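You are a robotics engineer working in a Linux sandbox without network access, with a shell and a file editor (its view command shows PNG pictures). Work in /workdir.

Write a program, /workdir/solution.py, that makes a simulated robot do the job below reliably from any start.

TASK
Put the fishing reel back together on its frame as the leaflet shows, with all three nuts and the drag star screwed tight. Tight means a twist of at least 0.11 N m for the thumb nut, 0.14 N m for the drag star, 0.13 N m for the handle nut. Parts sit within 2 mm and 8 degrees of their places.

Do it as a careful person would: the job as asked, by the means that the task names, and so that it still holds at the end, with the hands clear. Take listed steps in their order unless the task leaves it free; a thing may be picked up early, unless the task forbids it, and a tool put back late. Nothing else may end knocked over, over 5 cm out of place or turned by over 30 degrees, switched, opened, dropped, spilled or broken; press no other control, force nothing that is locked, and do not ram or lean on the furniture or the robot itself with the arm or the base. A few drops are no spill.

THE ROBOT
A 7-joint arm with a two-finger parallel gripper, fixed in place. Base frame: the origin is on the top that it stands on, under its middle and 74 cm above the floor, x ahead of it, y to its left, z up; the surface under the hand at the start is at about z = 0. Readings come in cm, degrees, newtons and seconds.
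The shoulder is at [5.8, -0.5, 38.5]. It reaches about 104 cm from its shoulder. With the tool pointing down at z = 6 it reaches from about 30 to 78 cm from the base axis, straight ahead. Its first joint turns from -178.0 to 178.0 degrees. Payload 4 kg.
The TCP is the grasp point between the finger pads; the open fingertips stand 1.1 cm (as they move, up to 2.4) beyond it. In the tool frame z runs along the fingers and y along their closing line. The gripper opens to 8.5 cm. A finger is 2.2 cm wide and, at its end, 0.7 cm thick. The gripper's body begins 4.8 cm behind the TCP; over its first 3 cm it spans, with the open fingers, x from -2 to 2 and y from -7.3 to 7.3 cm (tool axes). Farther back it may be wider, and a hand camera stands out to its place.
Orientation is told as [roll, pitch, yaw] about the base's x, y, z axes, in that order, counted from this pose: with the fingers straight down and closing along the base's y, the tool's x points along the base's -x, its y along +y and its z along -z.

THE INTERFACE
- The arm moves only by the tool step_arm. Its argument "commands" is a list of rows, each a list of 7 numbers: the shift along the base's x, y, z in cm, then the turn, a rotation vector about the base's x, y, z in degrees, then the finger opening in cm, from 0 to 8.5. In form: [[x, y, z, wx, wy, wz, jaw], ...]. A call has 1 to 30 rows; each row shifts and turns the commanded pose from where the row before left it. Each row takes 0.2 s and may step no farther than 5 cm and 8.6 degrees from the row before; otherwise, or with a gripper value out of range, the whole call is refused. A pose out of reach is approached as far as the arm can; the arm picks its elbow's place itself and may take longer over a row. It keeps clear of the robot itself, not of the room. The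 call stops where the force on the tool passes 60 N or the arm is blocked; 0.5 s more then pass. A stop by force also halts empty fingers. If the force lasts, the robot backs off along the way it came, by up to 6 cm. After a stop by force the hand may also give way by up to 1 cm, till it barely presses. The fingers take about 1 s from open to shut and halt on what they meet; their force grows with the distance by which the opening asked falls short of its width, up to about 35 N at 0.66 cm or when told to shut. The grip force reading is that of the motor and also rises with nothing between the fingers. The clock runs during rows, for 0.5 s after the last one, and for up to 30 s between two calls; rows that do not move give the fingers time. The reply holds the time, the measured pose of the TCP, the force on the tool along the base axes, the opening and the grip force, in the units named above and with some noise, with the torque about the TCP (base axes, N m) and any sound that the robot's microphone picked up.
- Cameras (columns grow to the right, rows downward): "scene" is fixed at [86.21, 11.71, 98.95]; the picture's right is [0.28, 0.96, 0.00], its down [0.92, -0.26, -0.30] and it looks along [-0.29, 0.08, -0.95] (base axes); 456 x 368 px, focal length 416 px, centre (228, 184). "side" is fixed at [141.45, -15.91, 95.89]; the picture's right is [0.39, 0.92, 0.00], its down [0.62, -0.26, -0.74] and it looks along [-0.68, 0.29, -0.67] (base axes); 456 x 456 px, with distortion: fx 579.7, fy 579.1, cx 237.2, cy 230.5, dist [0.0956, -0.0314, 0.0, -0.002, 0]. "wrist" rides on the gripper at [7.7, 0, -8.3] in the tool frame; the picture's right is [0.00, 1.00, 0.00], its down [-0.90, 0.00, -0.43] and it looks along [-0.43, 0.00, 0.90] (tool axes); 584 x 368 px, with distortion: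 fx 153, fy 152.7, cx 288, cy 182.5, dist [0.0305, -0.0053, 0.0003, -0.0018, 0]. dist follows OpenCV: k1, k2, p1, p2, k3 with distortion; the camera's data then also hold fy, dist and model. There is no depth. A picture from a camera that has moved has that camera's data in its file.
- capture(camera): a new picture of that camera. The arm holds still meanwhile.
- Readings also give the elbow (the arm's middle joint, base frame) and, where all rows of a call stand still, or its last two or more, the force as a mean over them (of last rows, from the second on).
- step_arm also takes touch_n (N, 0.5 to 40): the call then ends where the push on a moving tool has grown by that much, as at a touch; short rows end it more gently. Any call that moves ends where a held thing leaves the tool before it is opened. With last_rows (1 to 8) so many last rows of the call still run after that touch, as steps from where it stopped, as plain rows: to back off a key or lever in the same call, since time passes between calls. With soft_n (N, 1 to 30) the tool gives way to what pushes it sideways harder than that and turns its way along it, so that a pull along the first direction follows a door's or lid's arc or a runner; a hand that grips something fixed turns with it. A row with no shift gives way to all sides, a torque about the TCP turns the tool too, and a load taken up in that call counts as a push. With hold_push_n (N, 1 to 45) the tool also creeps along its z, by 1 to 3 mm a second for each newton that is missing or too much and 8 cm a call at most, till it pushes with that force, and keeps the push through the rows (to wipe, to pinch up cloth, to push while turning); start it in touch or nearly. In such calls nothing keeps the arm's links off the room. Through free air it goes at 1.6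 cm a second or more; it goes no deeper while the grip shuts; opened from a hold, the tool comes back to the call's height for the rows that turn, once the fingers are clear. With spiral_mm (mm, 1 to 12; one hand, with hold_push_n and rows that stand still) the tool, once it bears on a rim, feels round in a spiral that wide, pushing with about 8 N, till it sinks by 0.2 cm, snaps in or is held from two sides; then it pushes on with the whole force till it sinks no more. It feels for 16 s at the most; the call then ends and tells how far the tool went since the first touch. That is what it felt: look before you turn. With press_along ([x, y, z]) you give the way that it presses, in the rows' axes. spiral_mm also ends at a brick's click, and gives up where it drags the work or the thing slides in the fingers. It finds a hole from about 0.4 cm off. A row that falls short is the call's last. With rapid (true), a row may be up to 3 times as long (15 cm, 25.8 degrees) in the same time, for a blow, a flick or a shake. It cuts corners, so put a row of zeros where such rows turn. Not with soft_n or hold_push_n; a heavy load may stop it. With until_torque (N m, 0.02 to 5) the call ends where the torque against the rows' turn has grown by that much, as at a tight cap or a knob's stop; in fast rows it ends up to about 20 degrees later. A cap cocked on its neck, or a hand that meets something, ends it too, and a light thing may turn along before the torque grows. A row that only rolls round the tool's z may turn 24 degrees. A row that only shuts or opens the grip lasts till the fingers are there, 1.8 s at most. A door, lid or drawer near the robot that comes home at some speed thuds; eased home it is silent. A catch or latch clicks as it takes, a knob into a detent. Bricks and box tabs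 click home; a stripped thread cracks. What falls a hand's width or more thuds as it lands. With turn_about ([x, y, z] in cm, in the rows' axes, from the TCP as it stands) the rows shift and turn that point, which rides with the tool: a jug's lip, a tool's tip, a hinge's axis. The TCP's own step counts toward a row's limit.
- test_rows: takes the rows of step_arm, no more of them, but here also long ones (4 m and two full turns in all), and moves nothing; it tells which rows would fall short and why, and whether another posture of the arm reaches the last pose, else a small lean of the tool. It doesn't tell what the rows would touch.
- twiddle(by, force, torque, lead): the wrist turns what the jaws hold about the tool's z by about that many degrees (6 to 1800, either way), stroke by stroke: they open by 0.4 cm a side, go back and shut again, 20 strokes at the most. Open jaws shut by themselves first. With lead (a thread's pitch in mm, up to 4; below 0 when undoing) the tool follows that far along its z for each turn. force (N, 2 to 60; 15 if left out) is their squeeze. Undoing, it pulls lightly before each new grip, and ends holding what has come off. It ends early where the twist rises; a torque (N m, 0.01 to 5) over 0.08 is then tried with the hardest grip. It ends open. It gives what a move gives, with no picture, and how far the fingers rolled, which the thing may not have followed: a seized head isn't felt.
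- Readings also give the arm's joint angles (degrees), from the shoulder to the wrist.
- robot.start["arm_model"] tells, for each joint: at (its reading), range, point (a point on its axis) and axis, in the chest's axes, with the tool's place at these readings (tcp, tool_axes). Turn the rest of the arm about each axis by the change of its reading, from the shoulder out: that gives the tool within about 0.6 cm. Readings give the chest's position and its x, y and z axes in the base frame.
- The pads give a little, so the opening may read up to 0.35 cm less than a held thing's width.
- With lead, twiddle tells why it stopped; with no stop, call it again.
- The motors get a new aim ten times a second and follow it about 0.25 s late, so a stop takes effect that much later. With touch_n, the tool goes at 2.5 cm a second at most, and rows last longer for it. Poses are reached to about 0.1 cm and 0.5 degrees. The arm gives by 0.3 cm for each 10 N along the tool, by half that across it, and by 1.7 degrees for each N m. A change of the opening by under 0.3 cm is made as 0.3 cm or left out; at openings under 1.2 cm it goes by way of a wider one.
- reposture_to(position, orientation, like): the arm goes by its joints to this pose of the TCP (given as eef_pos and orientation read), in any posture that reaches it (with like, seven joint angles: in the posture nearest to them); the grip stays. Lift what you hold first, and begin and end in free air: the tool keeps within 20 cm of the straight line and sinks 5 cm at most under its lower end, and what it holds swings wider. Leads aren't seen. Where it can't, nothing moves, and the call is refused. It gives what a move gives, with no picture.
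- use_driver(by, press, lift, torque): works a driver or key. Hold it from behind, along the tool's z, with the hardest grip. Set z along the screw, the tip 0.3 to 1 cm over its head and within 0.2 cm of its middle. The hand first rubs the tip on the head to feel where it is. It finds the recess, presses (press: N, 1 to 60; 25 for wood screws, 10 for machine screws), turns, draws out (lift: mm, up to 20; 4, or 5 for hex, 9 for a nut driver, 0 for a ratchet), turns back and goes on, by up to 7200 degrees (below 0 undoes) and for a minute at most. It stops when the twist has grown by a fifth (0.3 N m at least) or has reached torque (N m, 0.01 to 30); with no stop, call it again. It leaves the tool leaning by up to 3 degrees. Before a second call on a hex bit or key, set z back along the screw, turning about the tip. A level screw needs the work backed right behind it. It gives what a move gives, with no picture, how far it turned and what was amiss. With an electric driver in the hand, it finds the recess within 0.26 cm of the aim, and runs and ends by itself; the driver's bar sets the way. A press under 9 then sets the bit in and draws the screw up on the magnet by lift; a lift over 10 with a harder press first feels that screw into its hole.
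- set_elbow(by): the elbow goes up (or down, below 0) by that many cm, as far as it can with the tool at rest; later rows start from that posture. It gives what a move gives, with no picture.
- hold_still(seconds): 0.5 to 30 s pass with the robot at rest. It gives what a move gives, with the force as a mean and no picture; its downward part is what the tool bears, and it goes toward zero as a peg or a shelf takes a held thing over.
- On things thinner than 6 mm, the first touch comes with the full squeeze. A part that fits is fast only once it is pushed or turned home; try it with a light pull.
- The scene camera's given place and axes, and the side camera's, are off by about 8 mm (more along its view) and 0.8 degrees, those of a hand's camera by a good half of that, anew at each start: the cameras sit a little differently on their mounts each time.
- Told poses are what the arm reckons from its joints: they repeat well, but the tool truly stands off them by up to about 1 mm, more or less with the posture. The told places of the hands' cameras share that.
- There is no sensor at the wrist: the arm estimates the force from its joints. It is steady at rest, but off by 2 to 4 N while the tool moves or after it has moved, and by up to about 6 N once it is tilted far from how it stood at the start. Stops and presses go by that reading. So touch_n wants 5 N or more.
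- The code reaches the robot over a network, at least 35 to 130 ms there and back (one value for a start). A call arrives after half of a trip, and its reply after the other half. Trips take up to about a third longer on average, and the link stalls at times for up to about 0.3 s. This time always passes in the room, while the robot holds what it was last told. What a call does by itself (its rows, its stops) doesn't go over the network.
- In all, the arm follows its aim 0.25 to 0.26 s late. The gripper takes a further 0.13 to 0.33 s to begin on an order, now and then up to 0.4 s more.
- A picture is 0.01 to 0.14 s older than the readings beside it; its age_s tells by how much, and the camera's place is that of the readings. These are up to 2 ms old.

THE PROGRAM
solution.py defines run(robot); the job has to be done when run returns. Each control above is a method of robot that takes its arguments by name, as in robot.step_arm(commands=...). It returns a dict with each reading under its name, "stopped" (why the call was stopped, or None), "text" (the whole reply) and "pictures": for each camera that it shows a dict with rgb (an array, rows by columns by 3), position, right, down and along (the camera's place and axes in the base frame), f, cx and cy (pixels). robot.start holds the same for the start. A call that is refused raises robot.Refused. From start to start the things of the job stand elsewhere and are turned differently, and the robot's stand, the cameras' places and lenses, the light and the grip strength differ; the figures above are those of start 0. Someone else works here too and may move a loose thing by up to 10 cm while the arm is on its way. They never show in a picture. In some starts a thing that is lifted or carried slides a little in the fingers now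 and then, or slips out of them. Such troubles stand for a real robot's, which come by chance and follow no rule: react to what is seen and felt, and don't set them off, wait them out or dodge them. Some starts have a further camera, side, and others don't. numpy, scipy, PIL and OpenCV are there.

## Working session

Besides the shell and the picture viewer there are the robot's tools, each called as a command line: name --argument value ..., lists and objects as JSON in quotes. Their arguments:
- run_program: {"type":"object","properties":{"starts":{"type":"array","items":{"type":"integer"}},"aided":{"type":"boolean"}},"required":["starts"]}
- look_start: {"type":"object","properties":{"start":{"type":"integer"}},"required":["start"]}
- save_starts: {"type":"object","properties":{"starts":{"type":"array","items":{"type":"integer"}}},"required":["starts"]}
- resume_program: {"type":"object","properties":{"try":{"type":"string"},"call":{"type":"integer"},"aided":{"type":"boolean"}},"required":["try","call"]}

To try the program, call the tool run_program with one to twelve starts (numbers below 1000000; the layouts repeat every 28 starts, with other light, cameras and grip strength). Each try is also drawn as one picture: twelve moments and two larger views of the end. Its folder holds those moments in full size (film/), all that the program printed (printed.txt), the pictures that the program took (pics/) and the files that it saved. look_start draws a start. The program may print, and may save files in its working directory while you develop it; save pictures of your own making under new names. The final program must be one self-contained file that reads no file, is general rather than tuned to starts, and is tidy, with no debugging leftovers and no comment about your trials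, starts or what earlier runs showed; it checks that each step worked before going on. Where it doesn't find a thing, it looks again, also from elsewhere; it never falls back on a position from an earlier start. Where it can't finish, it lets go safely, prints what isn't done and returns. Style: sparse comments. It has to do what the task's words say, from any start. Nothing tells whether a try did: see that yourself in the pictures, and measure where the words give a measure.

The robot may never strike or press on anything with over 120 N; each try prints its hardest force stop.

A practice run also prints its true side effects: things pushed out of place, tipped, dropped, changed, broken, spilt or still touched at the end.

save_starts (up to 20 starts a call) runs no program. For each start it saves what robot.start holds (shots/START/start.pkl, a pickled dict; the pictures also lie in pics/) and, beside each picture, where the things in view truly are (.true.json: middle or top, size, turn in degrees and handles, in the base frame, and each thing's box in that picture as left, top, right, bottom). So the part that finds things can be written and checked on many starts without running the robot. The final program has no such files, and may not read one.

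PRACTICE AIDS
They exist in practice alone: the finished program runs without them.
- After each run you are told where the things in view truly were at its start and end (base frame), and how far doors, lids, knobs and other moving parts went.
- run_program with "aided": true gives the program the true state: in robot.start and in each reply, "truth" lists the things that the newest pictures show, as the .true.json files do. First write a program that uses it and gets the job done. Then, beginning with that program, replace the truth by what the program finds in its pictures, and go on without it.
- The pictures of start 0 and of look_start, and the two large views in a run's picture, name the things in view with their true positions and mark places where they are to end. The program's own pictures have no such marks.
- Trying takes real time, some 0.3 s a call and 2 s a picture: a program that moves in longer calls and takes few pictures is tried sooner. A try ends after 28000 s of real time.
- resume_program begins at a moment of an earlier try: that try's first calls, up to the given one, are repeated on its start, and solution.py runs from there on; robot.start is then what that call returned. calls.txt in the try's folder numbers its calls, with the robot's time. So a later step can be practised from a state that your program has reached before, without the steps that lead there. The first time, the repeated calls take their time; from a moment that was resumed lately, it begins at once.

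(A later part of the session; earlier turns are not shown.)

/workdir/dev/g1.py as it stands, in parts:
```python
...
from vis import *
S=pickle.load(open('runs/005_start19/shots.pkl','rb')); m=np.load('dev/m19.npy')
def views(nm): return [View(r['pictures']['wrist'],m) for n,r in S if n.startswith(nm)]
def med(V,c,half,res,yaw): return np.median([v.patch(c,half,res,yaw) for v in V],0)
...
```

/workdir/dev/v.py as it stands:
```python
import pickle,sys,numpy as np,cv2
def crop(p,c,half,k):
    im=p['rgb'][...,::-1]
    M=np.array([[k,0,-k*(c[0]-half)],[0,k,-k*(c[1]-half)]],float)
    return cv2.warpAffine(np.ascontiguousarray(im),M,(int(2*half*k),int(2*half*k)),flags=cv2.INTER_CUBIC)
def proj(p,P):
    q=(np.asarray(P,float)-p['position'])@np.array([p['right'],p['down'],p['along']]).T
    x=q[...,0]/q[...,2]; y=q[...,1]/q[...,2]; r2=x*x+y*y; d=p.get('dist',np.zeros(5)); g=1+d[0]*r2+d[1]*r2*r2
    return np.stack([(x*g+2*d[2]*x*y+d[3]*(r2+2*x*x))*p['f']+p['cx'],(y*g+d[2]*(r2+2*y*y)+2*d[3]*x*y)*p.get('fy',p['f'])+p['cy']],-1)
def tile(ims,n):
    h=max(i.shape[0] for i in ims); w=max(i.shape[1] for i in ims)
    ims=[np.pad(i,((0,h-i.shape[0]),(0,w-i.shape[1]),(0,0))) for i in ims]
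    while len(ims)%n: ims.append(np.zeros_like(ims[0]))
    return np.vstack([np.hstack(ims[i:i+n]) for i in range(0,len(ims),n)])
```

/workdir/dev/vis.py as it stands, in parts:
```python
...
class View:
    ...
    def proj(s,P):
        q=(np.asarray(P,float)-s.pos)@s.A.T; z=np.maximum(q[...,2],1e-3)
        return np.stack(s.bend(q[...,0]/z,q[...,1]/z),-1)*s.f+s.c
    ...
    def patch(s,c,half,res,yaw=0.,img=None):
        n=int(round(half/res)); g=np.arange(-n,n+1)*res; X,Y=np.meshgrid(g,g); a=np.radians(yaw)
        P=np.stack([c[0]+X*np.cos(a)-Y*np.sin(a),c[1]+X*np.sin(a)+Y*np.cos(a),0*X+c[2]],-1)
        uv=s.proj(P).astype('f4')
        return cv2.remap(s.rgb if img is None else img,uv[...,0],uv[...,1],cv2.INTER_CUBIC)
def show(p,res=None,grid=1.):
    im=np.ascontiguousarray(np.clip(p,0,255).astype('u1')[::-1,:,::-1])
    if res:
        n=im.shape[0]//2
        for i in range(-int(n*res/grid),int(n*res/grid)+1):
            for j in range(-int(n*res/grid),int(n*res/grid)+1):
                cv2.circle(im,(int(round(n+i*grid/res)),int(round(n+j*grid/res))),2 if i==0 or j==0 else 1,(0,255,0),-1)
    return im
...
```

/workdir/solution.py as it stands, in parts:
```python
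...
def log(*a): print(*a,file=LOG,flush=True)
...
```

View /workdir/pics/m.png

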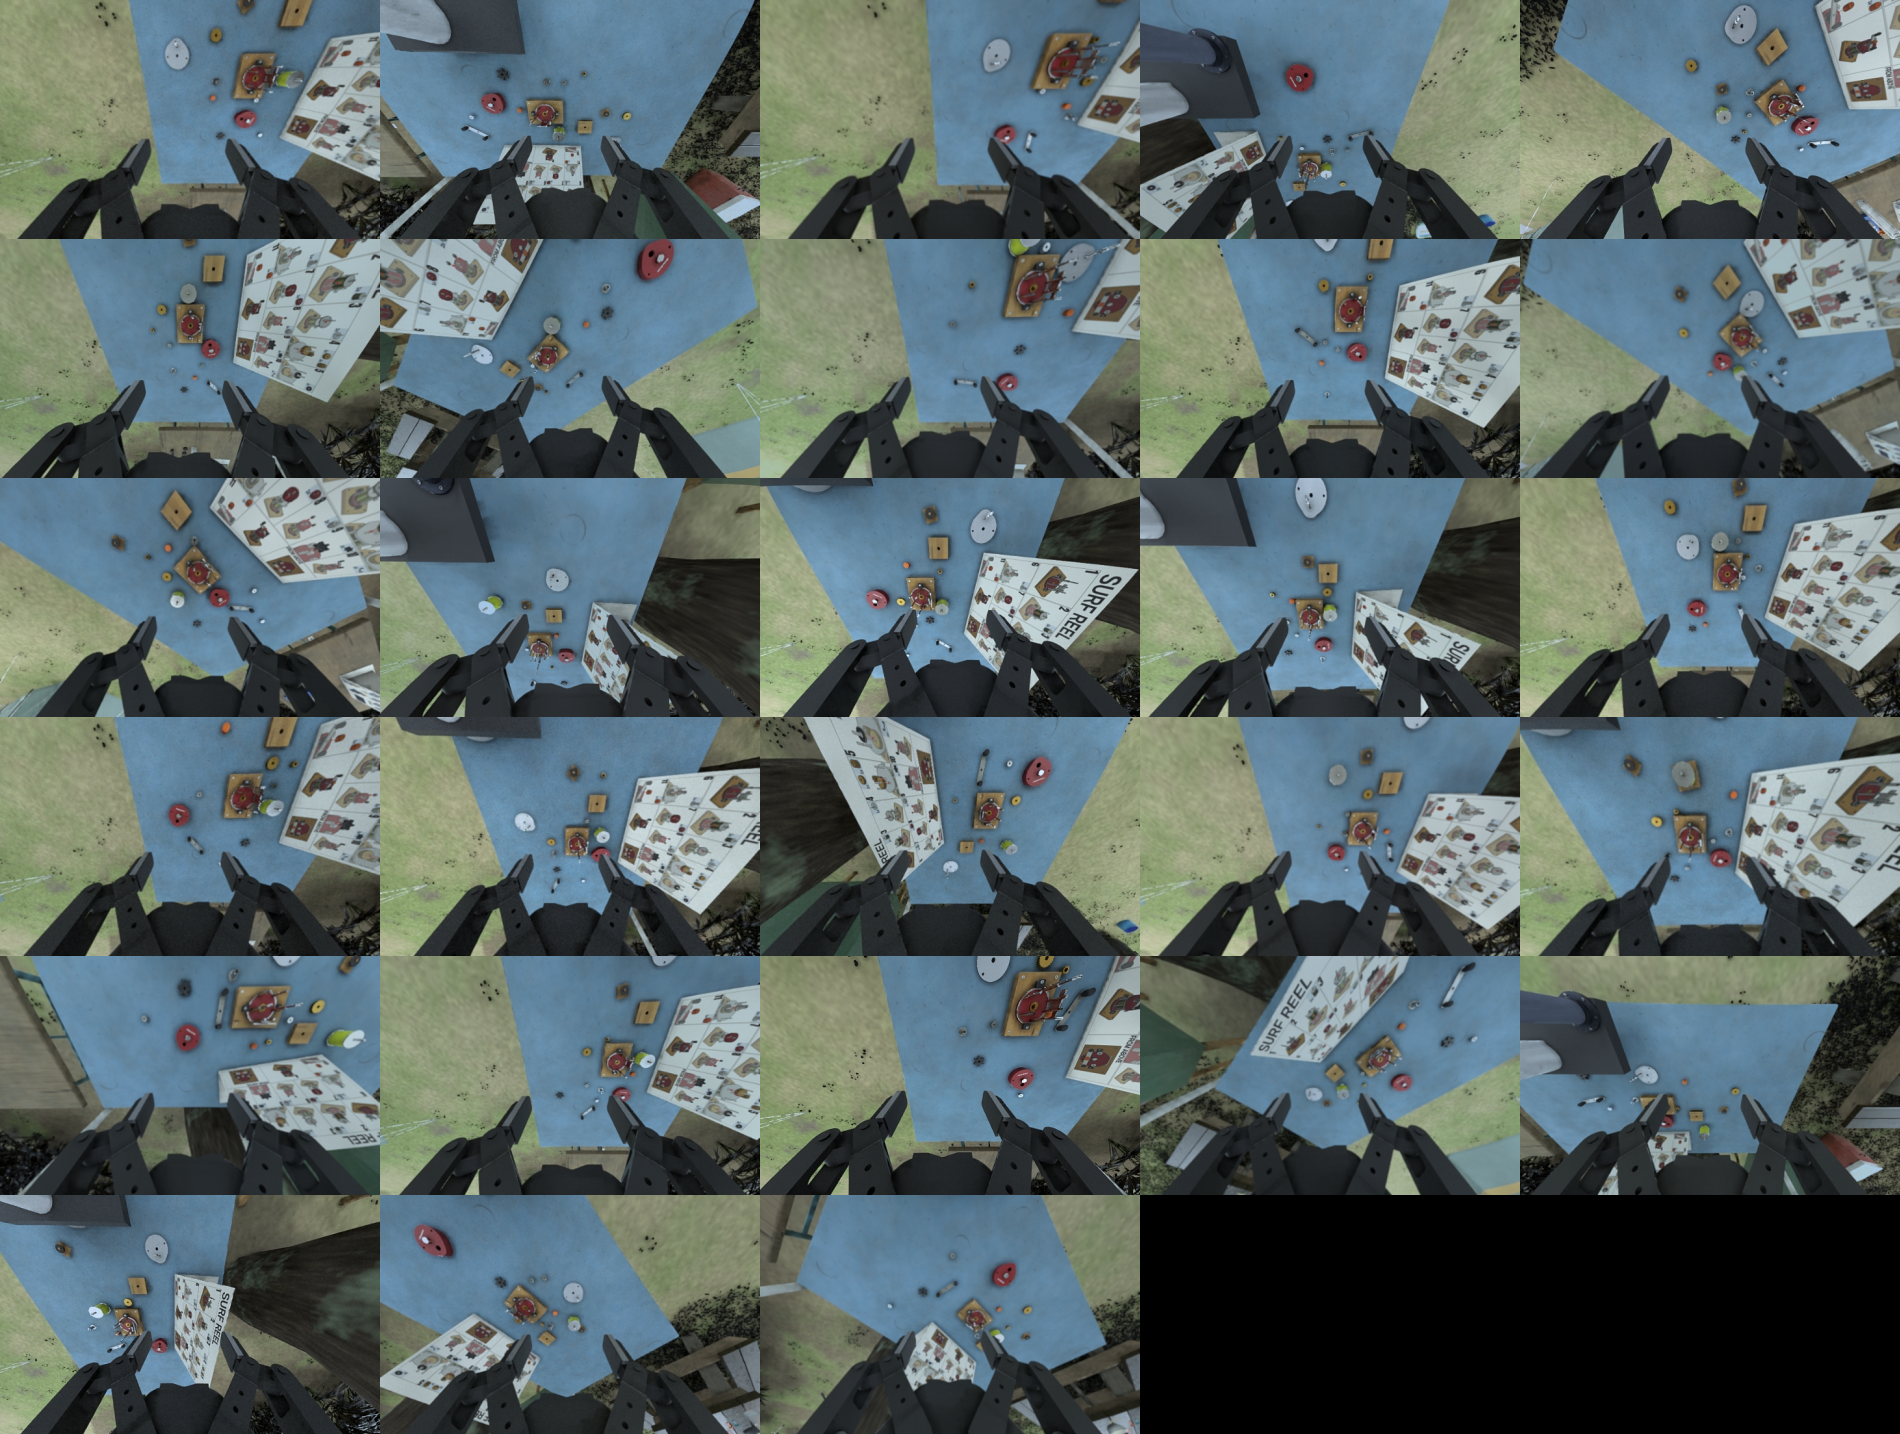

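```bash
cd /workdir; cat > /tmp/a.py <<'E'
import sys; sys.path.insert(0,'dev')
from vis import *
m=np.load('dev/m19.npy')
S=pickle.load(open('runs/005_start19/shots.pkl','rb'))
ims=[]
for i in (28,30,32,34,36,38):
    v=View(S[i][1]['pictures']['wrist'],m); print(v.pos)
for z in (2.,3.2):
  for i in (29,35):
    v=View(S[i][1]['pictures']['wrist'],m); print(v.pos)
    ims.append(show(v.patch(np.array([39.95,34,z]),9,.022),.022))
cv2.imwrite('pics/m.png',tile(ims,2))
E
python /tmp/a.py
```

```text
[38.371 27.5   23.856]
[43.666 29.966 23.847]
[45.509 35.476 23.837]
[43.012 40.769 23.807]
[37.445 42.687 23.787]
[32.205 40.123 23.717]
[38.592 21.481 23.856]
[37.773 35.03  23.857]
[38.592 21.481 23.856]
[37.773 35.03  23.857]
```

View /workdir/pics/m.png

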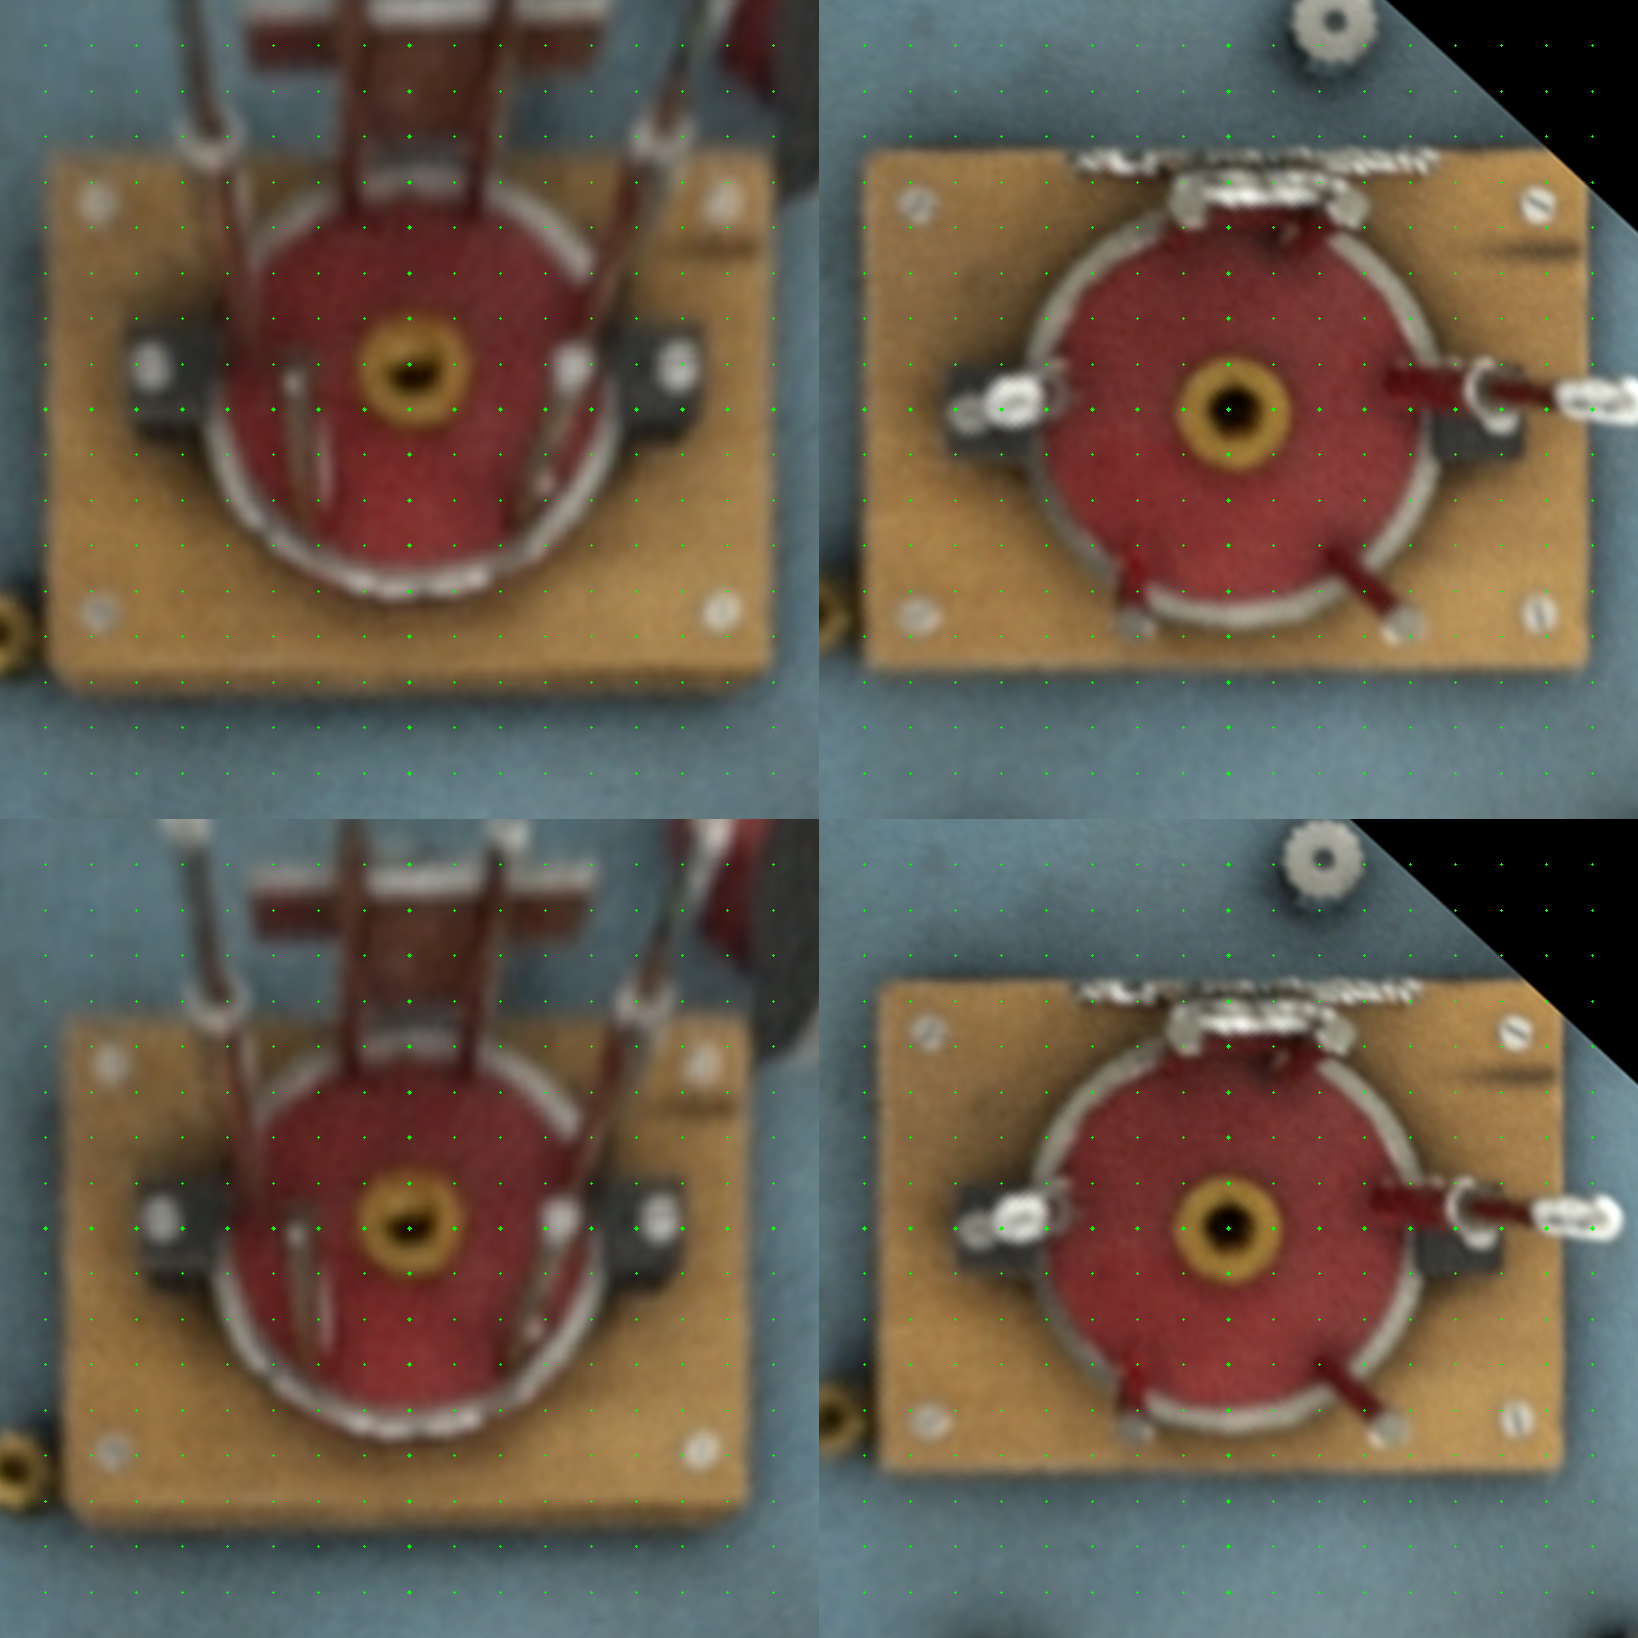

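```bash
mkdir -p /workdir/src; cd /workdir; cat > /tmp/a.py <<'E'
import sys; sys.path.insert(0,'dev')
from vis import *
m=np.load('dev/m19.npy')
def table(rgb):
    a=rgb.reshape(-1,3).astype(float)+1
    m=(a[:,2]>1.13*a[:,0])&(a[:,1]>1.05*a[:,0])&(a[:,2]>.95*a[:,1])&(a[:,2]>60)
    return np.median(a[m],0)
def col(v,P):
    uv=v.proj(np.array(P,float)).reshape(-1,1,2).astype('f4'); c=cv2.remap(v.rgb,uv[...,0],uv[...,1],cv2.INTER_LINEAR).reshape(-1,3).mean(0)
    r=c/table(v.rgb); L=np.log(r)
    return f"{c.round()} rel {r.round(2)} l {L.mean():.2f} u {L[0]-L[2]:.2f} v {L[1]-(L[0]+L[2])/2:.2f}"
ring=lambda c,r:[[c[0]+r*np.cos(a),c[1]+r*np.sin(a),c[2]] for a in np.arange(0,6.28,.4)]
S=pickle.load(open('runs/005_start19/shots.pkl','rb'))
V=lambda i:View(S[i][1]['pictures']['wrist'],m)
print(table(V(35).rgb))
print('wood',col(V(35),[[33,32,2],[47,32,2],[44,30,2]]))
print('red',col(V(35),ring([40,34,2.6],2.5)))
print('brass',col(V(35),ring([40,34,3.2],.85)))
for n,i,c,r in [('spool',0,[20,34,6.05],2),('plate',4,[2.3,42.4,.5],2.),('gear',8,[34.5,21.5,1],1.1),('sleeve',12,[39,49,.3],1.05),('cover',16,[51.2,45.9,2.4],2),('hnut',24,[25.2,49,1.8],.5),('handle',20,[53.8,19.9,.45],.65),('knob',20,[53.8-3.88,19.9+3.15,3.1],.3),('block',0,[20,34,1.4],3.3)]:
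    for k in range(4): print(n,col(V(i+k),ring(c,r)))
S=pickle.load(open('runs/005_start13/shots.pkl','rb'))
print(table(V(5).rgb))
for n,i,r,z in [('line spool',0,2,5.55),('drag washer',4,1,1.8),('pinion',8,.6,1.4),('drag star',12,1,.9),('thumb nut',16,.6,1.5)]:
    for k in range(4):
        v=View(S[i+k][1]['pictures']['wrist']); t=min([t for t in S[i+k][1]['truth'] if t['name']==n],key=lambda t:np.linalg.norm(v.pos-t['centre']))
        print(n,col(v,ring([*t['centre'][:2],z],r)))
E
python /tmp/a.py
```

```text
[106. 133. 141.]
wood [161. 127.  77.] rel [1.52 0.95 0.54] l -0.08 u 1.03 v 0.05
red [123.  52.  49.] rel [1.16 0.39 0.35] l -0.62 u 1.21 v -0.49
brass [151. 117.  53.] rel [1.43 0.88 0.38] l -0.25 u 1.33 v 0.18
spool [149. 151. 143.] rel [1.56 1.25 1.12] l 0.26 u 0.32 v -0.06
spool [124. 125. 118.] rel [1.34 1.07 0.95] l 0.10 u 0.34 v -0.05
spool [169. 168. 156.] rel [1.82 1.44 1.27] l 0.40 u 0.36 v -0.05
spool [146. 146. 133.] rel [1.54 1.21 1.06] l 0.23 u 0.38 v -0.05
plate [172. 176. 171.] rel [1.78 1.45 1.34] l 0.41 u 0.28 v -0.06
plate [160. 162. 157.] rel [1.62 1.3  1.19] l 0.30 u 0.31 v -0.07
plate [154. 156. 150.] rel [1.6  1.3  1.17] l 0.30 u 0.31 v -0.05
plate [159. 161. 156.] rel [1.54 1.26 1.14] l 0.26 u 0.30 v -0.06
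gear [123.  95.  40.] rel [1.32 0.81 0.33] l -0.34 u 1.39 v 0.21
gear [178. 143.  64.] rel [1.61 1.04 0.44] l -0.10 u 1.29 v 0.21
gear [207. 163.  74.] rel [2.13 1.35 0.58] l 0.17 u 1.31 v 0.20
gear [178. 140.  61.] rel [1.68 1.06 0.44] l -0.08 u 1.35 v 0.21
sleeve [78. 80. 75.] rel [0.72 0.6  0.52] l -0.50 u 0.32 v -0.03
sleeve [96. 97. 86.] rel [0.87 0.72 0.61] l -0.32 u 0.36 v -0.02
sleeve [92. 93. 84.] rel [0.89 0.73 0.62] l -0.30 u 0.36 v -0.03
sleeve [103. 103.  93.] rel [0.98 0.79 0.68] l -0.21 u 0.36 v -0.03
cover [103.  42.  40.] rel [0.97 0.31 0.28] l -0.81 u 1.23 v -0.51
cover [109.  50.  49.] rel [1.06 0.38 0.35] l -0.65 u 1.09 v -0.46
cover [108.  56.  54.] rel [1.1  0.46 0.42] l -0.52 u 0.98 v -0.39
cover [130.  59.  56.] rel [1.21 0.44 0.4 ] l -0.51 u 1.11 v -0.45
hnut [192.  98.  46.] rel [1.92 0.79 0.35] l -0.21 u 1.70 v -0.04
hnut [168.  88.  47.] rel [1.87 0.78 0.4 ] l -0.18 u 1.55 v -0.09
hnut [189. 105.  64.] rel [1.97 0.88 0.5 ] l -0.05 u 1.37 v -0.13
hnut [187. 104.  61.] rel [1.95 0.86 0.48] l -0.07 u 1.40 v -0.12
handle [177. 179. 169.] rel [1.44 1.16 1.04] l 0.18 u 0.32 v -0.06
handle [150. 151. 140.] rel [1.27 1.02 0.9 ] l 0.05 u 0.35 v -0.05
handle [173. 171. 159.] rel [1.56 1.23 1.07] l 0.24 u 0.37 v -0.05
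handle [138. 137. 124.] rel [1.39 1.11 0.95] l 0.13 u 0.38 v -0.04
knob [48. 50. 49.] rel [0.39 0.32 0.3 ] l -1.09 u 0.27 v -0.06
knob [48. 51. 51.] rel [0.41 0.34 0.33] l -1.03 u 0.23 v -0.06
knob [50. 51. 50.] rel [0.45 0.37 0.34] l -0.96 u 0.29 v -0.07
knob [39. 40. 39.] rel [0.4  0.32 0.3 ] l -1.08 u 0.27 v -0.07
block [121. 109.  88.] rel [1.26 0.9  0.69] l -0.08 u 0.60 v -0.03
block [105.  95.  74.] rel [1.13 0.81 0.6 ] l -0.20 u 0.63 v -0.02
block [121. 109.  88.] rel [1.3  0.94 0.72] l -0.05 u 0.60 v -0.03
block [111. 100.  79.] rel [1.16 0.84 0.63] l -0.16 u 0.61 v -0.02
[128. 151. 159.]
line spool [115. 108. 101.] rel [1.  0.8 0.7] l -0.19 u 0.35 v -0.04
line spool [168. 158. 145.] rel [1.22 0.99 0.86] l 0.01 u 0.35 v -0.04
line spool [169. 158. 144.] rel [1.34 1.06 0.91] l 0.08 u 0.39 v -0.04
line spool [177. 165. 148.] rel [1.38 1.09 0.93] l 0.12 u 0.39 v -0.04
drag washer [69. 64. 62.] rel [0.55 0.44 0.4 ] l -0.78 u 0.32 v -0.07
drag washer [64. 60. 59.] rel [0.5  0.4  0.37] l -0.87 u 0.30 v -0.07
drag washer [61. 57. 54.] rel [0.55 0.44 0.39] l -0.79 u 0.34 v -0.07
drag washer [57. 53. 50.] rel [0.51 0.4  0.36] l -0.87 u 0.35 v -0.07
pinion [135. 102.  49.] rel [1.1  0.71 0.32] l -0.46 u 1.23 v 0.18
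pinion [157. 122.  58.] rel [1.07 0.72 0.33] l -0.46 u 1.19 v 0.19
pinion [177. 139.  66.] rel [1.36 0.91 0.41] l -0.23 u 1.20 v 0.19
pinion [160. 122.  55.] rel [1.28 0.82 0.35] l -0.33 u 1.30 v 0.20
drag star [82. 78. 75.] rel [0.62 0.5  0.47] l -0.65 u 0.28 v -0.06
drag star [71. 67. 65.] rel [0.5  0.41 0.38] l -0.85 u 0.29 v -0.06
drag star [70. 66. 64.] rel [0.55 0.44 0.4 ] l -0.78 u 0.31 v -0.06
drag star [87. 81. 77.] rel [0.64 0.51 0.46] l -0.63 u 0.33 v -0.06
thumb nut [202. 193. 185.] rel [1.75 1.44 1.31] l 0.40 u 0.29 v -0.05
thumb nut [229. 220. 210.] rel [1.63 1.35 1.22] l 0.33 u 0.30 v -0.04
thumb nut [215. 205. 195.] rel [1.56 1.27 1.15] l 0.27 u 0.31 v -0.05
thumb nut [119. 121. 117.] rel [0.92 0.8  0.74] l -0.20 u 0.21 v -0.03
```

```bash
cd /workdir; cat > src/a_base.py <<'E'
"""Reassembles the fishing reel. Lengths are in cm and angles in degrees; poses are 4x4 matrices."""
import itertools
from dataclasses import dataclass

import cv2
import numpy as np
from scipy.optimize import least_squares
from scipy.spatial.transform import Rotation

UP = np.array([0., 0., 1.])
TOOL_DOWN = np.diag([-1., 1., -1.])


class Trouble(Exception):
    """A step did not work out."""


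# ---------------------------------------------------------------- geometry

def spin(vector):
    return cv2.Rodrigues(np.radians(np.asarray(vector, float)))[0]


def spin_of(axes):
    return Rotation.from_matrix(axes).as_rotvec(degrees=True)


def rz(angle):
    return spin([0, 0, angle])


def ry(angle):
    return spin([0, angle, 0])


def wrap(angle, period=360):
    return (angle + period / 2) % period - period / 2


def heading(vector):
    return np.degrees(np.arctan2(vector[1], vector[0]))


def pose(place=(0, 0, 0), axes=np.eye(3)):
    result = np.eye(4)
    result[:3, :3], result[:3, 3] = axes, place
    return result


def flat(x, y, yaw=0., z=0.):
    return pose((x, y, z), rz(yaw))


def shifted(where, by):
    return pose(by) @ where


def raised(where, by):
    return shifted(where, by * UP)


def apply(where, points):
    return np.asarray(points, float) @ where[:3, :3].T + where[:3, 3]


def inverse(where):
    return pose(-where[:3, 3] @ where[:3, :3], where[:3, :3].T)


def apart(a, b):
    return np.linalg.norm(a[:2, 3] - b[:2, 3])


def pointing(side, tilt=0.):
    """Tool axes with the camera toward the heading side and the fingers swung that way by tilt."""
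    return rz(side + 180) @ ry(tilt) @ TOOL_DOWN


def circle(radius, x=0., y=0., corners=24):
    angles = np.linspace(0, 2 * np.pi, corners, endpoint=False)
    return np.c_[x + radius * np.cos(angles), y + radius * np.sin(angles)]


def rectangle(length, width, x=0., y=0.):
    return np.array([[1, 1], [-1, 1], [-1, -1], [1, -1]]) * [length / 2, width / 2] + [x, y]


def hull(*outlines):
    return cv2.convexHull(np.vstack(outlines).astype('f4'))[:, 0].astype(float)


def level(outline, z):
    return np.c_[outline, np.full(len(outline), z)]

E
cat > /tmp/ff.py <<'E'
import sys,pickle,json,time
exec(open('src/a_base.py').read())
sys.path.insert(0,'dev')
from vis import View,tile
def table(rgb):
    a=rgb.reshape(-1,3).astype(float)+1
    m=(a[:,2]>1.13*a[:,0])&(a[:,1]>1.05*a[:,0])&(a[:,2]>.95*a[:,1])&(a[:,2]>60)
    return np.median(a[m],0)
def feats(rel):
    L=np.log(rel+.03)-.03
    return np.stack([L.mean(-1),L[...,0]-L[...,2],L[...,1]-(L[...,0]+L[...,2])/2],-1)
def like(f,c,s): return np.exp(-.5*(((f-c)/s)**2).sum(-1)).astype('f4')
res=.5
g=np.arange(-22,23)*res; X,Y=np.meshgrid(g,g)
out=[]; ims=[]
for i in range(28):
    s=pickle.load(open(f'shots/{i}/start.pkl','rb')); row=[]
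    for c in ('scene','side','wrist'):
        v=View(s['pictures'][c]); rel=(v.rgb/table(v.rgb)).astype('f4')
        p=v.patch([30,10,2.3],80,res,img=rel); f=feats(np.maximum(p,0))
        wood=like(f,[-.2,1.0,.05],[.5,.25,.1]); red=like(f,[-.6,1.1,-.4],[.5,.35,.2]); blue=like(f,[-.15,0,0],[.5,.12,.06])
        best=(0,)
        for yaw in range(0,180,10):
            a=np.radians(yaw); x=X*np.cos(a)+Y*np.sin(a); y=-X*np.sin(a)+Y*np.cos(a); r=np.hypot(x,y); d=np.maximum(abs(x)-8,abs(y)-5.7)
            sc=1
            for img,m in ((wood,(d<-.4)&(r>5)),(red,(r<3.8)&(r>1.3)),(blue,(d>.6)&(d<2))):
                sc=sc*cv2.filter2D(img,-1,(m/m.sum()).astype('f4'))
            j,k=np.unravel_index(sc.argmax(),sc.shape)
            if sc[j,k]>best[0]: best=(round(float(sc[j,k]),3),30-80+k*res,10-80+j*res,yaw)
        row.append(best)
    T=json.load(open(f'shots/{i}/pics/000_scene.true.json'))['things']
    print(i,[tuple(map(float,r)) for r in row],[(t['centre'][:2],t['yaw']) for t in T if t['name']=='leaflet'])
    out.append(max(row))
pickle.dump(out,open('dev/frames.pkl','wb'))
E
time python /tmp/ff.py
```

```text
0 [(0.297, 50.0, 29.5, 0.0), (0.182, 49.5, 28.0, 170.0), (0.283, 49.5, 29.0, 0.0)] []
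1 [(0.396, 33.5, 25.0, 90.0), (0.147, 33.0, 23.5, 90.0), (0.394, 34.0, 25.0, 90.0)] []
2 [(0.094, 44.0, 34.5, 80.0), (0.309, 45.0, 31.5, 0.0), (0.199, 44.5, 34.5, 170.0)] []
3 [(0.016, 39.0, 36.5, 170.0), (0.134, 44.0, 35.0, 170.0), (0.071, 45.5, 35.5, 0.0)] []
4 [(0.327, 50.0, -2.0, 40.0), (0.215, 50.0, 0.0, 40.0), (0.257, 50.0, 0.0, 50.0)] []
5 [(0.19, 43.0, 29.0, 0.0), (0.139, 43.5, 30.0, 100.0), (0.426, 45.0, 28.5, 0.0)] [([42.2, 59.7], 5.0)]
6 [(0.427, 54.5, -7.5, 140.0), (0.262, 56.5, -7.0, 130.0), (0.352, 57.5, -6.0, 140.0)] [([28.2, -23.5], 140.0)]
7 [(0.388, 39.5, 34.5, 0.0), (0.102, 40.0, 33.0, 0.0), (0.23, 40.5, 32.5, 0.0)] []
8 [(0.457, 40.0, 35.5, 0.0), (0.26, 39.5, 34.0, 0.0), (0.503, 40.5, 34.5, 0.0)] []
9 [(0.335, 58.0, 12.5, 50.0), (0.133, 55.5, 13.0, 70.0), (0.347, 57.0, 13.0, 40.0)] []
10 [(0.285, 48.5, -0.5, 40.0), (0.225, 48.5, 0.5, 40.0), (0.413, 50.5, 0.0, 40.0)] [([34.6, 24.8], 53.0)]
11 [(0.422, 57.5, 27.0, 0.0), (0.213, 55.5, 30.5, 160.0), (0.112, 56.0, 28.5, 0.0)] []
12 [(0.385, 45.5, 29.5, 0.0), (0.131, 45.5, 27.5, 0.0), (0.285, 44.0, 30.0, 0.0)] [([49.3, 61.5], -6.0)]
13 [(0.423, 39.5, 33.5, 0.0), (0.201, 38.5, 34.0, 170.0), (0.214, 40.0, 33.5, 0.0)] [([49.5, 64.6], 3.0)]
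14 [(0.304, 52.5, 34.5, 0.0), (0.069, 49.5, 34.0, 80.0), (0.416, 49.5, 33.5, 0.0)] []
15 [(0.488, 48.5, 23.0, 0.0), (0.153, 49.5, 25.0, 0.0), (0.29, 50.0, 23.5, 0.0)] []
16 [(0.34, 50.0, 34.0, 0.0), (0.148, 49.5, 34.0, 0.0), (0.285, 50.0, 33.5, 0.0)] []
17 [(0.367, 43.0, 36.0, 0.0), (0.233, 45.0, 36.5, 0.0), (0.33, 44.5, 35.5, 0.0)] [([41.7, 4.1], -174.0)]
18 [(0.385, 54.0, 30.5, 0.0), (0.169, 54.0, 29.5, 10.0), (0.343, 54.5, 28.5, 0.0)] []
19 [(0.359, 38.5, 32.5, 0.0), (0.206, 38.5, 35.5, 160.0), (0.326, 40.0, 33.5, 0.0)] [([40.0, 63.9], 0.0)]
20 [(0.444, 32.0, 24.5, 90.0), (0.282, 33.5, 24.0, 90.0), (0.405, 34.0, 25.5, 90.0)] []
21 [(0.44, 55.0, 14.5, 0.0), (0.13, 53.0, 15.5, 170.0), (0.341, 54.5, 14.5, 0.0)] []
22 [(0.364, 44.0, 29.5, 0.0), (0.112, 42.5, 29.0, 0.0), (0.213, 44.5, 28.0, 0.0)] []
23 [(0.316, 47.0, -6.5, 140.0), (0.228, 49.5, -6.5, 120.0), (0.198, 50.5, -7.0, 140.0)] [([30.5, -25.6], 138.0)]
24 [(0.417, 34.5, 24.0, 90.0), (0.148, 33.5, 26.5, 90.0), (0.027, 42.5, 29.0, 0.0)] []
25 [(0.309, 52.0, 8.0, 0.0), (0.19, 50.5, 8.0, 170.0), (0.076, 50.0, 8.5, 160.0)] [([47.4, 42.0], -3.0)]
26 [(0.419, 57.0, 9.0, 40.0), (0.184, 55.0, 7.0, 140.0), (0.298, 56.5, 7.5, 40.0)] []
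27 [(0.374, 64.0, 15.5, 50.0), (0.139, 62.0, 13.0, 150.0), (0.315, 63.0, 14.5, 40.0)] []
real	0m37.303s
user	0m37.231s
sys	0m0.371s
```

```bash
cd /workdir; cat > /tmp/a.py <<'E'
import sys,pickle,json
exec(open('src/a_base.py').read())
sys.path.insert(0,'dev')
from v import tile
F=pickle.load(open('dev/frames.pkl','rb'))
yaw={1:-90,20:-90,24:-90,3:180,17:180,4:45,10:45,9:45,27:45,6:135,23:135,26:225}
ALL={}
im=np.full((700,1100,3),255,'u1'); ims=[]
for i in range(28):
    f=flat(F[i][1],F[i][2],yaw.get(i,0)); T=[]
    for c in ('scene','side','wrist'):
        for t in json.load(open(f'shots/{i}/pics/000_{c}.true.json'))['things']:
            if not any(u['name']==t['name'] and u['centre']==t['centre'] for u in T): T.append(t)
    ALL[i]=(f,T)
    az=[(round(heading(np.array(t['centre'])-[6,0,0])),round(np.hypot(t['centre'][0]-6,t['centre'][1])),t['name']) for t in T if t['name']!='leaflet']
    print(i,len(T),'base in frame',apply(inverse(f),[6,0,0]).round()[:2],'r',round(np.hypot(f[0,3]-6,f[1,3])),min(az),max(az),[ (t['name'],t['tilt']) for t in T if t['tilt']])
    for t in T:
        p=apply(inverse(f),t['centre']); cv2.circle(im,(int(550+10*p[0]),int(400-10*p[1])),3 if t['name']!='leaflet' else 8,(0,0,200),-1)
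for x in range(-50,51,10): cv2.line(im,(550+10*x,0),(550+10*x,700),(200,200,200))
for y in range(-30,41,10): cv2.line(im,(0,400-10*y),(1100,400-10*y),(200,200,200))
cv2.rectangle(im,(470,343),(630,457),(0,0,0))
cv2.imwrite('pics/m.png',im); pickle.dump(ALL,open('dev/layouts.pkl','wb'))
E
python /tmp/a.py
```

```text
0 12 base in frame [-44. -30.] r 53 (-1, 36, 'bridge plate') (48, 25, 'pinion') []
1 14 base in frame [ 25. -28.] r 37 (-17, 32, 'thumb nut') (75, 43, 'pinion') []
2 12 base in frame [-39. -32.] r 50 (19, 39, 'bridge plate') (97, 41, 'line spool') []
3 12 base in frame [38. 35.] r 52 (15, 81, 'bridge plate') (99, 36, 'side cover') []
4 14 base in frame [-30.  33.] r 44 (-50, 46, 'main gear') (22, 69, 'paddle handle') []
5 13 base in frame [-39. -28.] r 48 (16, 43, 'pinion') (83, 47, 'bridge plate') []
6 13 base in frame [40. 29.] r 49 (-35, 63, 'bridge plate') (56, 35, 'side cover') []
7 12 base in frame [-34. -34.] r 48 (13, 46, 'thumb nut') (80, 30, 'drag washer') []
8 12 base in frame [-34. -34.] r 49 (17, 83, 'drag sleeve') (83, 54, 'line spool') []
9 14 base in frame [-45.  27.] r 53 (-18, 37, 'drag washer') (30, 74, 'drag star') []
10 15 base in frame [-31.  31.] r 44 (-64, 25, 'bridge plate') (26, 76, 'thumb nut') []
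11 14 base in frame [-52. -27.] r 58 (8, 62, 'drag sleeve') (71, 41, 'bridge plate') []
12 15 base in frame [-40. -30.] r 49 (10, 68, 'drag sleeve') (76, 54, 'bridge plate') []
13 15 base in frame [-34. -34.] r 47 (9, 56, 'paddle handle') (100, 38, 'bridge plate') []
14 13 base in frame [-44. -34.] r 55 (12, 79, 'drag star') (65, 40, 'drag washer') []
15 12 base in frame [-42. -23.] r 48 (-1, 51, 'side cover') (75, 36, 'bridge plate') []
16 14 base in frame [-44. -34.] r 56 (15, 35, 'bridge plate') (71, 46, 'pinion') []
17 13 base in frame [37. 36.] r 52 (15, 75, 'bridge plate') (93, 44, 'drag star') []
18 14 base in frame [-48. -30.] r 57 (11, 48, 'pinion') (76, 42, 'bridge plate') []
19 15 base in frame [-32. -32.] r 46 (22, 63, 'drag star') (95, 43, 'bridge plate') []
20 12 base in frame [ 24. -26.] r 36 (-25, 34, 'thumb nut') (72, 52, 'drag washer') []
21 12 base in frame [-49. -14.] r 51 (-11, 71, 'drag star') (62, 26, 'bridge plate') []
22 12 base in frame [-38. -30.] r 48 (12, 47, 'drag sleeve') (97, 38, 'line spool') []
23 14 base in frame [34. 24.] r 42 (-30, 74, 'bridge plate') (40, 47, 'thumb nut') []
24 12 base in frame [ 24. -28.] r 37 (-23, 12, 'drag star') (73, 67, 'main gear') []
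25 14 base in frame [-46.  -8.] r 47 (-37, 14, 'drag washer') (68, 29, 'bridge plate') []
26 13 base in frame [ 42. -30.] r 52 (-38, 33, 'side cover') (34, 53, 'bridge plate') []
27 12 base in frame [-52.  30.] r 60 (-29, 58, 'thumb nut') (38, 67, 'main gear') []
```

View /workdir/pics/m.png

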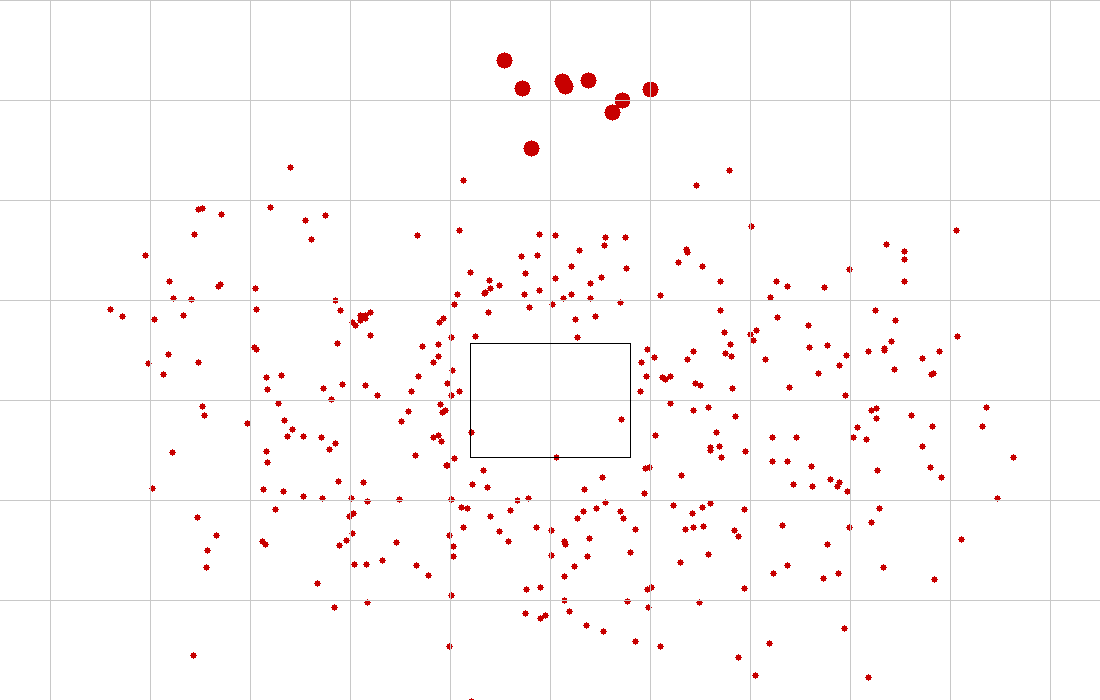

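```bash
cd /workdir; cat > src/b_parts.py <<'E'
# ---------------------------------------------------------------- the things

# Colours are given as multiples of the table's colour.
TABLE = (1., 1., 1.)
STEEL = (1.5, 1.22, 1.1)
CHROME = (.95, .79, .69)
DARK = (.53, .43, .39)
BLACK = (.38, .32, .3)
HOLE = (.33, .29, .26)
BRASS = (1.5, .97, .42)
WOOD = (1.45, .92, .53)
RED = (1.1, .39, .35)
ORANGE = (1.9, .82, .42)
LINE = (1.25, 1.1, .33)
PAPER = (1.75, 1.4, 1.17)


@dataclass
class Solid:
    """A convex prism; a hole is a solid of which only the ends show."""
    outline: np.ndarray
    bottom: float
    top: float
    colour: tuple
    hole: bool = False


def rod(radius, bottom, top, colour, x=0., y=0.):
    return Solid(circle(radius, x, y), bottom, top, colour)


def bore(radius, bottom, top, x=0., y=0.):
    return Solid(circle(radius, x, y, 16), bottom, top, HOLE, True)


@dataclass
class Grip:
    """Where the fingertips go, in the part's axes; period is that of the closing line's heading."""
    place: tuple
    width: float
    period: float = 0.


@dataclass(eq=False)
class Kind:
    name: str
    solids: list
    face: float
    grip: Grip = None
    symmetry: float = 0.

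    def __post_init__(self):
        self.cloud = np.vstack([surface_points(s) for s in self.solids if not s.hole])
        self.radius = np.hypot(self.cloud[:, 0], self.cloud[:, 1]).max()
        self.height = self.cloud[:, 2].max()


def surface_points(solid, spacing=.5):
    closed = np.vstack([solid.outline, solid.outline[:1]])
    run = np.r_[0, np.cumsum(np.linalg.norm(np.diff(closed, axis=0), axis=1))]
    stations = np.linspace(0, run[-1], max(8, int(run[-1] / spacing)), endpoint=False)
    rim = np.c_[np.interp(stations, run, closed[:, 0]), np.interp(stations, run, closed[:, 1])]
    heights = np.linspace(solid.bottom, solid.top, 2 + int((solid.top - solid.bottom) / (3 * spacing)))
    inner = (rim[::2] + rim.mean(0)) / 2
    return np.vstack([level(rim, z) for z in heights] + [level(inner, solid.top)])


STUDS = [(-3.55, .62), (3.55, .62)]
SHAFT = (0., -2.8)
SCREWS = [(x, y, 2.05) for x in (-6.8, 6.8) for y in (-4.5, 4.5)]
EGG = hull(circle(4.4, corners=48), circle(2.4, *SHAFT, corners=32))
LOBES = [circle(.62, *at, corners=12) for at in circle(1.68, corners=6)]

FRAME = Kind('frame', [
    Solid(rectangle(16, 11.4), 0, 2, WOOD), *[rod(.42, 2, 2.05, STEEL, x, y) for x, y, _ in SCREWS],
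    rod(4.5, 2, 2.6, CHROME), rod(4.05, 2.6, 2.61, RED), rod(1.15, 2.6, 3.2, BRASS), bore(.45, 2.6, 3.2),
    *[Solid(rectangle(1.7, 2, x), 2, 3.4, BLACK) for x in (-5.3, 5.3)],
    *[rod(.42, 3.4, 3.5, STEEL, x) for x in (-5.43, 5.43)],
    Solid(rectangle(2.5, .5, 0, 3.75), 4.4, 6.6, STEEL), Solid(rectangle(6.5, .4, 0, 4.65), 4.8, 6.2, STEEL),
    *[rod(.3, 2.6, 8.4, CHROME, x, y) for x, y in [(-1.25, 3.5), (1.25, 3.5), (-2.1, -3.05), (2.1, -3.05)]],
    *[rod(.4, 2.6, 8.4, CHROME, *at) for at in STUDS], *[rod(.22, 8.4, 13, STEEL, *at) for at in STUDS]],
    2.2, symmetry=180)
SPOOL = Kind('line spool', [
    rod(.4, 0, .9, CHROME), rod(2.9, .9, 1.1, STEEL), rod(2.6, 1.1, 5.35, LINE), rod(2.9, 5.35, 5.55, STEEL),
    rod(.4, 5.55, 8.1, CHROME)], 5.55, Grip((0, 0, 6.1), .78))
PLATE = Kind('bridge plate', [
    Solid(EGG, 0, .5, STEEL), bore(.42, 0, .5), *[bore(.28, 0, .5, *at) for at in STUDS],
    rod(.4, .5, 4.7, CHROME, *SHAFT), rod(.3, 4.7, 7.3, CHROME, *SHAFT)], .5, Grip((*SHAFT, 1.2), .8), 360)
PINION = Kind('pinion', [rod(.8, 0, 1.4, BRASS), bore(.42, 0, 1.4)], 1.4, Grip((0, 0, .2), 1.52))
GEAR = Kind('main gear', [rod(1.8, 0, 1, BRASS), bore(.42, 0, 1)], 1., Grip((0, 0, .15), 3.45))
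WASHER = Kind('drag washer', [rod(1.4, 0, .3, DARK), bore(.42, 0, .3)], .3, Grip((0, 0, -.3), 2.8))
SLEEVE = Kind('drag sleeve', [rod(1.4, 0, .3, CHROME), rod(.65, .3, 2.8, STEEL), bore(.42, 0, 2.8)],
              .3, Grip((0, 0, .8), 1.29))
COVER = Kind('side cover', [
    Solid(EGG, 0, 2.4, RED), bore(.72, 0, 2.4, *SHAFT), *[bore(.28, 0, 2.4, *at) for at in STUDS],
    rod(.9, 2.4, 3.7, STEEL)], 2.4, Grip((0, 0, 2.6), 1.8), 360)
THUMB_NUT = Kind('thumb nut', [rod(.9, 0, 1.5, STEEL), bore(.24, 0, 1.5)], 1.5, Grip((0, 0, .3), 1.74))
STAR = Kind('drag star', [rod(1.5, 0, .9, DARK), *[Solid(lobe, 0, .9, DARK) for lobe in LOBES], bore(.4, 0, .9)],
            .9, Grip((0, 0, .15), 4.18, 60), 60)
HANDLE = Kind('paddle handle', [
    Solid(hull(circle(.9, -4.85), circle(.9, 4.85)), 0, .45, STEEL), bore(.33, 0, .45),
    *[rod(.85, .45, 3.1, BLACK, x) for x in (-4.85, 4.85)]], .8, Grip((0, 0, .08), 1.78, 180), 180)
HANDLE_NUT = Kind('handle nut', [rod(1.05, 0, 1.8, ORANGE)], 1.8, Grip((0, 0, .4), 2.07))
BLOCK = Kind('spool block', [Solid(rectangle(7, 7), 0, 1.4, WOOD), bore(.5, 0, 1.4)], 1.4, symmetry=90)
PEG = Kind('washer peg', [Solid(rectangle(4, 4), 0, .8, WOOD), rod(.8, .8, 1.5, WOOD), rod(.35, 1.5, 2.1, WOOD)],
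           .8, symmetry=90)


def sheet_points(across, up):
    """Points of the leaflet's sloping sheet, in its own axes."""
    across, up = np.broadcast_arrays(across, up)
    return np.stack([across, up * .47 - 9.65, up * .883], -1).reshape(-1, 3)


LEAFLET = np.vstack([sheet_points(np.linspace(-21, 21, 29)[:, None], np.linspace(0, 30, 21)),
                     [(x, y, z) for x in (-21, 21) for z in range(0, 27, 2)
                      for y in np.linspace(z * .53 - 9.65, 9.65 - z * .2, 8)]])

E
cat > /tmp/a.py <<'E'
import sys; sys.path.insert(0,'dev')
from vis import *
m=np.load('dev/m19.npy')
S=pickle.load(open('runs/005_start19/shots.pkl','rb'))
ims=[]
V=lambda i:View(S[i][1]['pictures']['wrist'],m)
for i,c in ((1,[20,34,6.05]),(5,[2.3,42.4,.5]),(17,[51.2,45.9,2.4]),(21,[53.8,19.9,.45]),(22,[53.8,19.9,3.1]),(13,[39,49,2.8])):
    v=V(i); print(v.pos); ims.append(show(v.patch(np.array(c),6,.022),.022))
S=pickle.load(open('runs/005_start13/shots.pkl','rb'))
for n,i,z in [('drag washer',4,1.8),('drag washer',6,.8),('drag star',12,.9)]:
    v=View(S[i][1]['pictures']['wrist']); t=min([t for t in S[i][1]['truth'] if t['name']==n],key=lambda t:np.linalg.norm(v.pos-t['centre']))
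    print(v.pos,t); ims.append(show(v.patch(np.r_[t['centre'][:2],z],3,.011),.011))
cv2.imwrite('pics/m.png',tile(ims,3))
E
python /tmp/a.py
```

```text
[26.903 37.101 18.847]
[ 7.363 48.539 17.577]
[58.752 46.566 13.937]
[60.816 17.187 13.386]
[56.55  27.086 13.307]
[46.246 50.629 21.627]
[20.47 27.93 12.63] {'name': 'drag washer', 'centre': [16.8, 34.7, 1.7], 'size': [2.8, 2.7, 0.3], 'yaw': -1.0, 'tilt': 0, 'foot_top_z': [1.5, 1.8]}
[13.21 41.57 12.64] {'name': 'drag washer', 'centre': [16.8, 34.7, 1.7], 'size': [2.8, 2.7, 0.3], 'yaw': -1.0, 'tilt': 0, 'foot_top_z': [1.5, 1.8]}
[63.76 12.3  11.68] {'name': 'drag star', 'centre': [67.2, 19.1, 0.5], 'size': [4.6, 4.2, 0.9], 'yaw': -174.0, 'tilt': 0, 'foot_top_z': [0.0, 0.9]}
```

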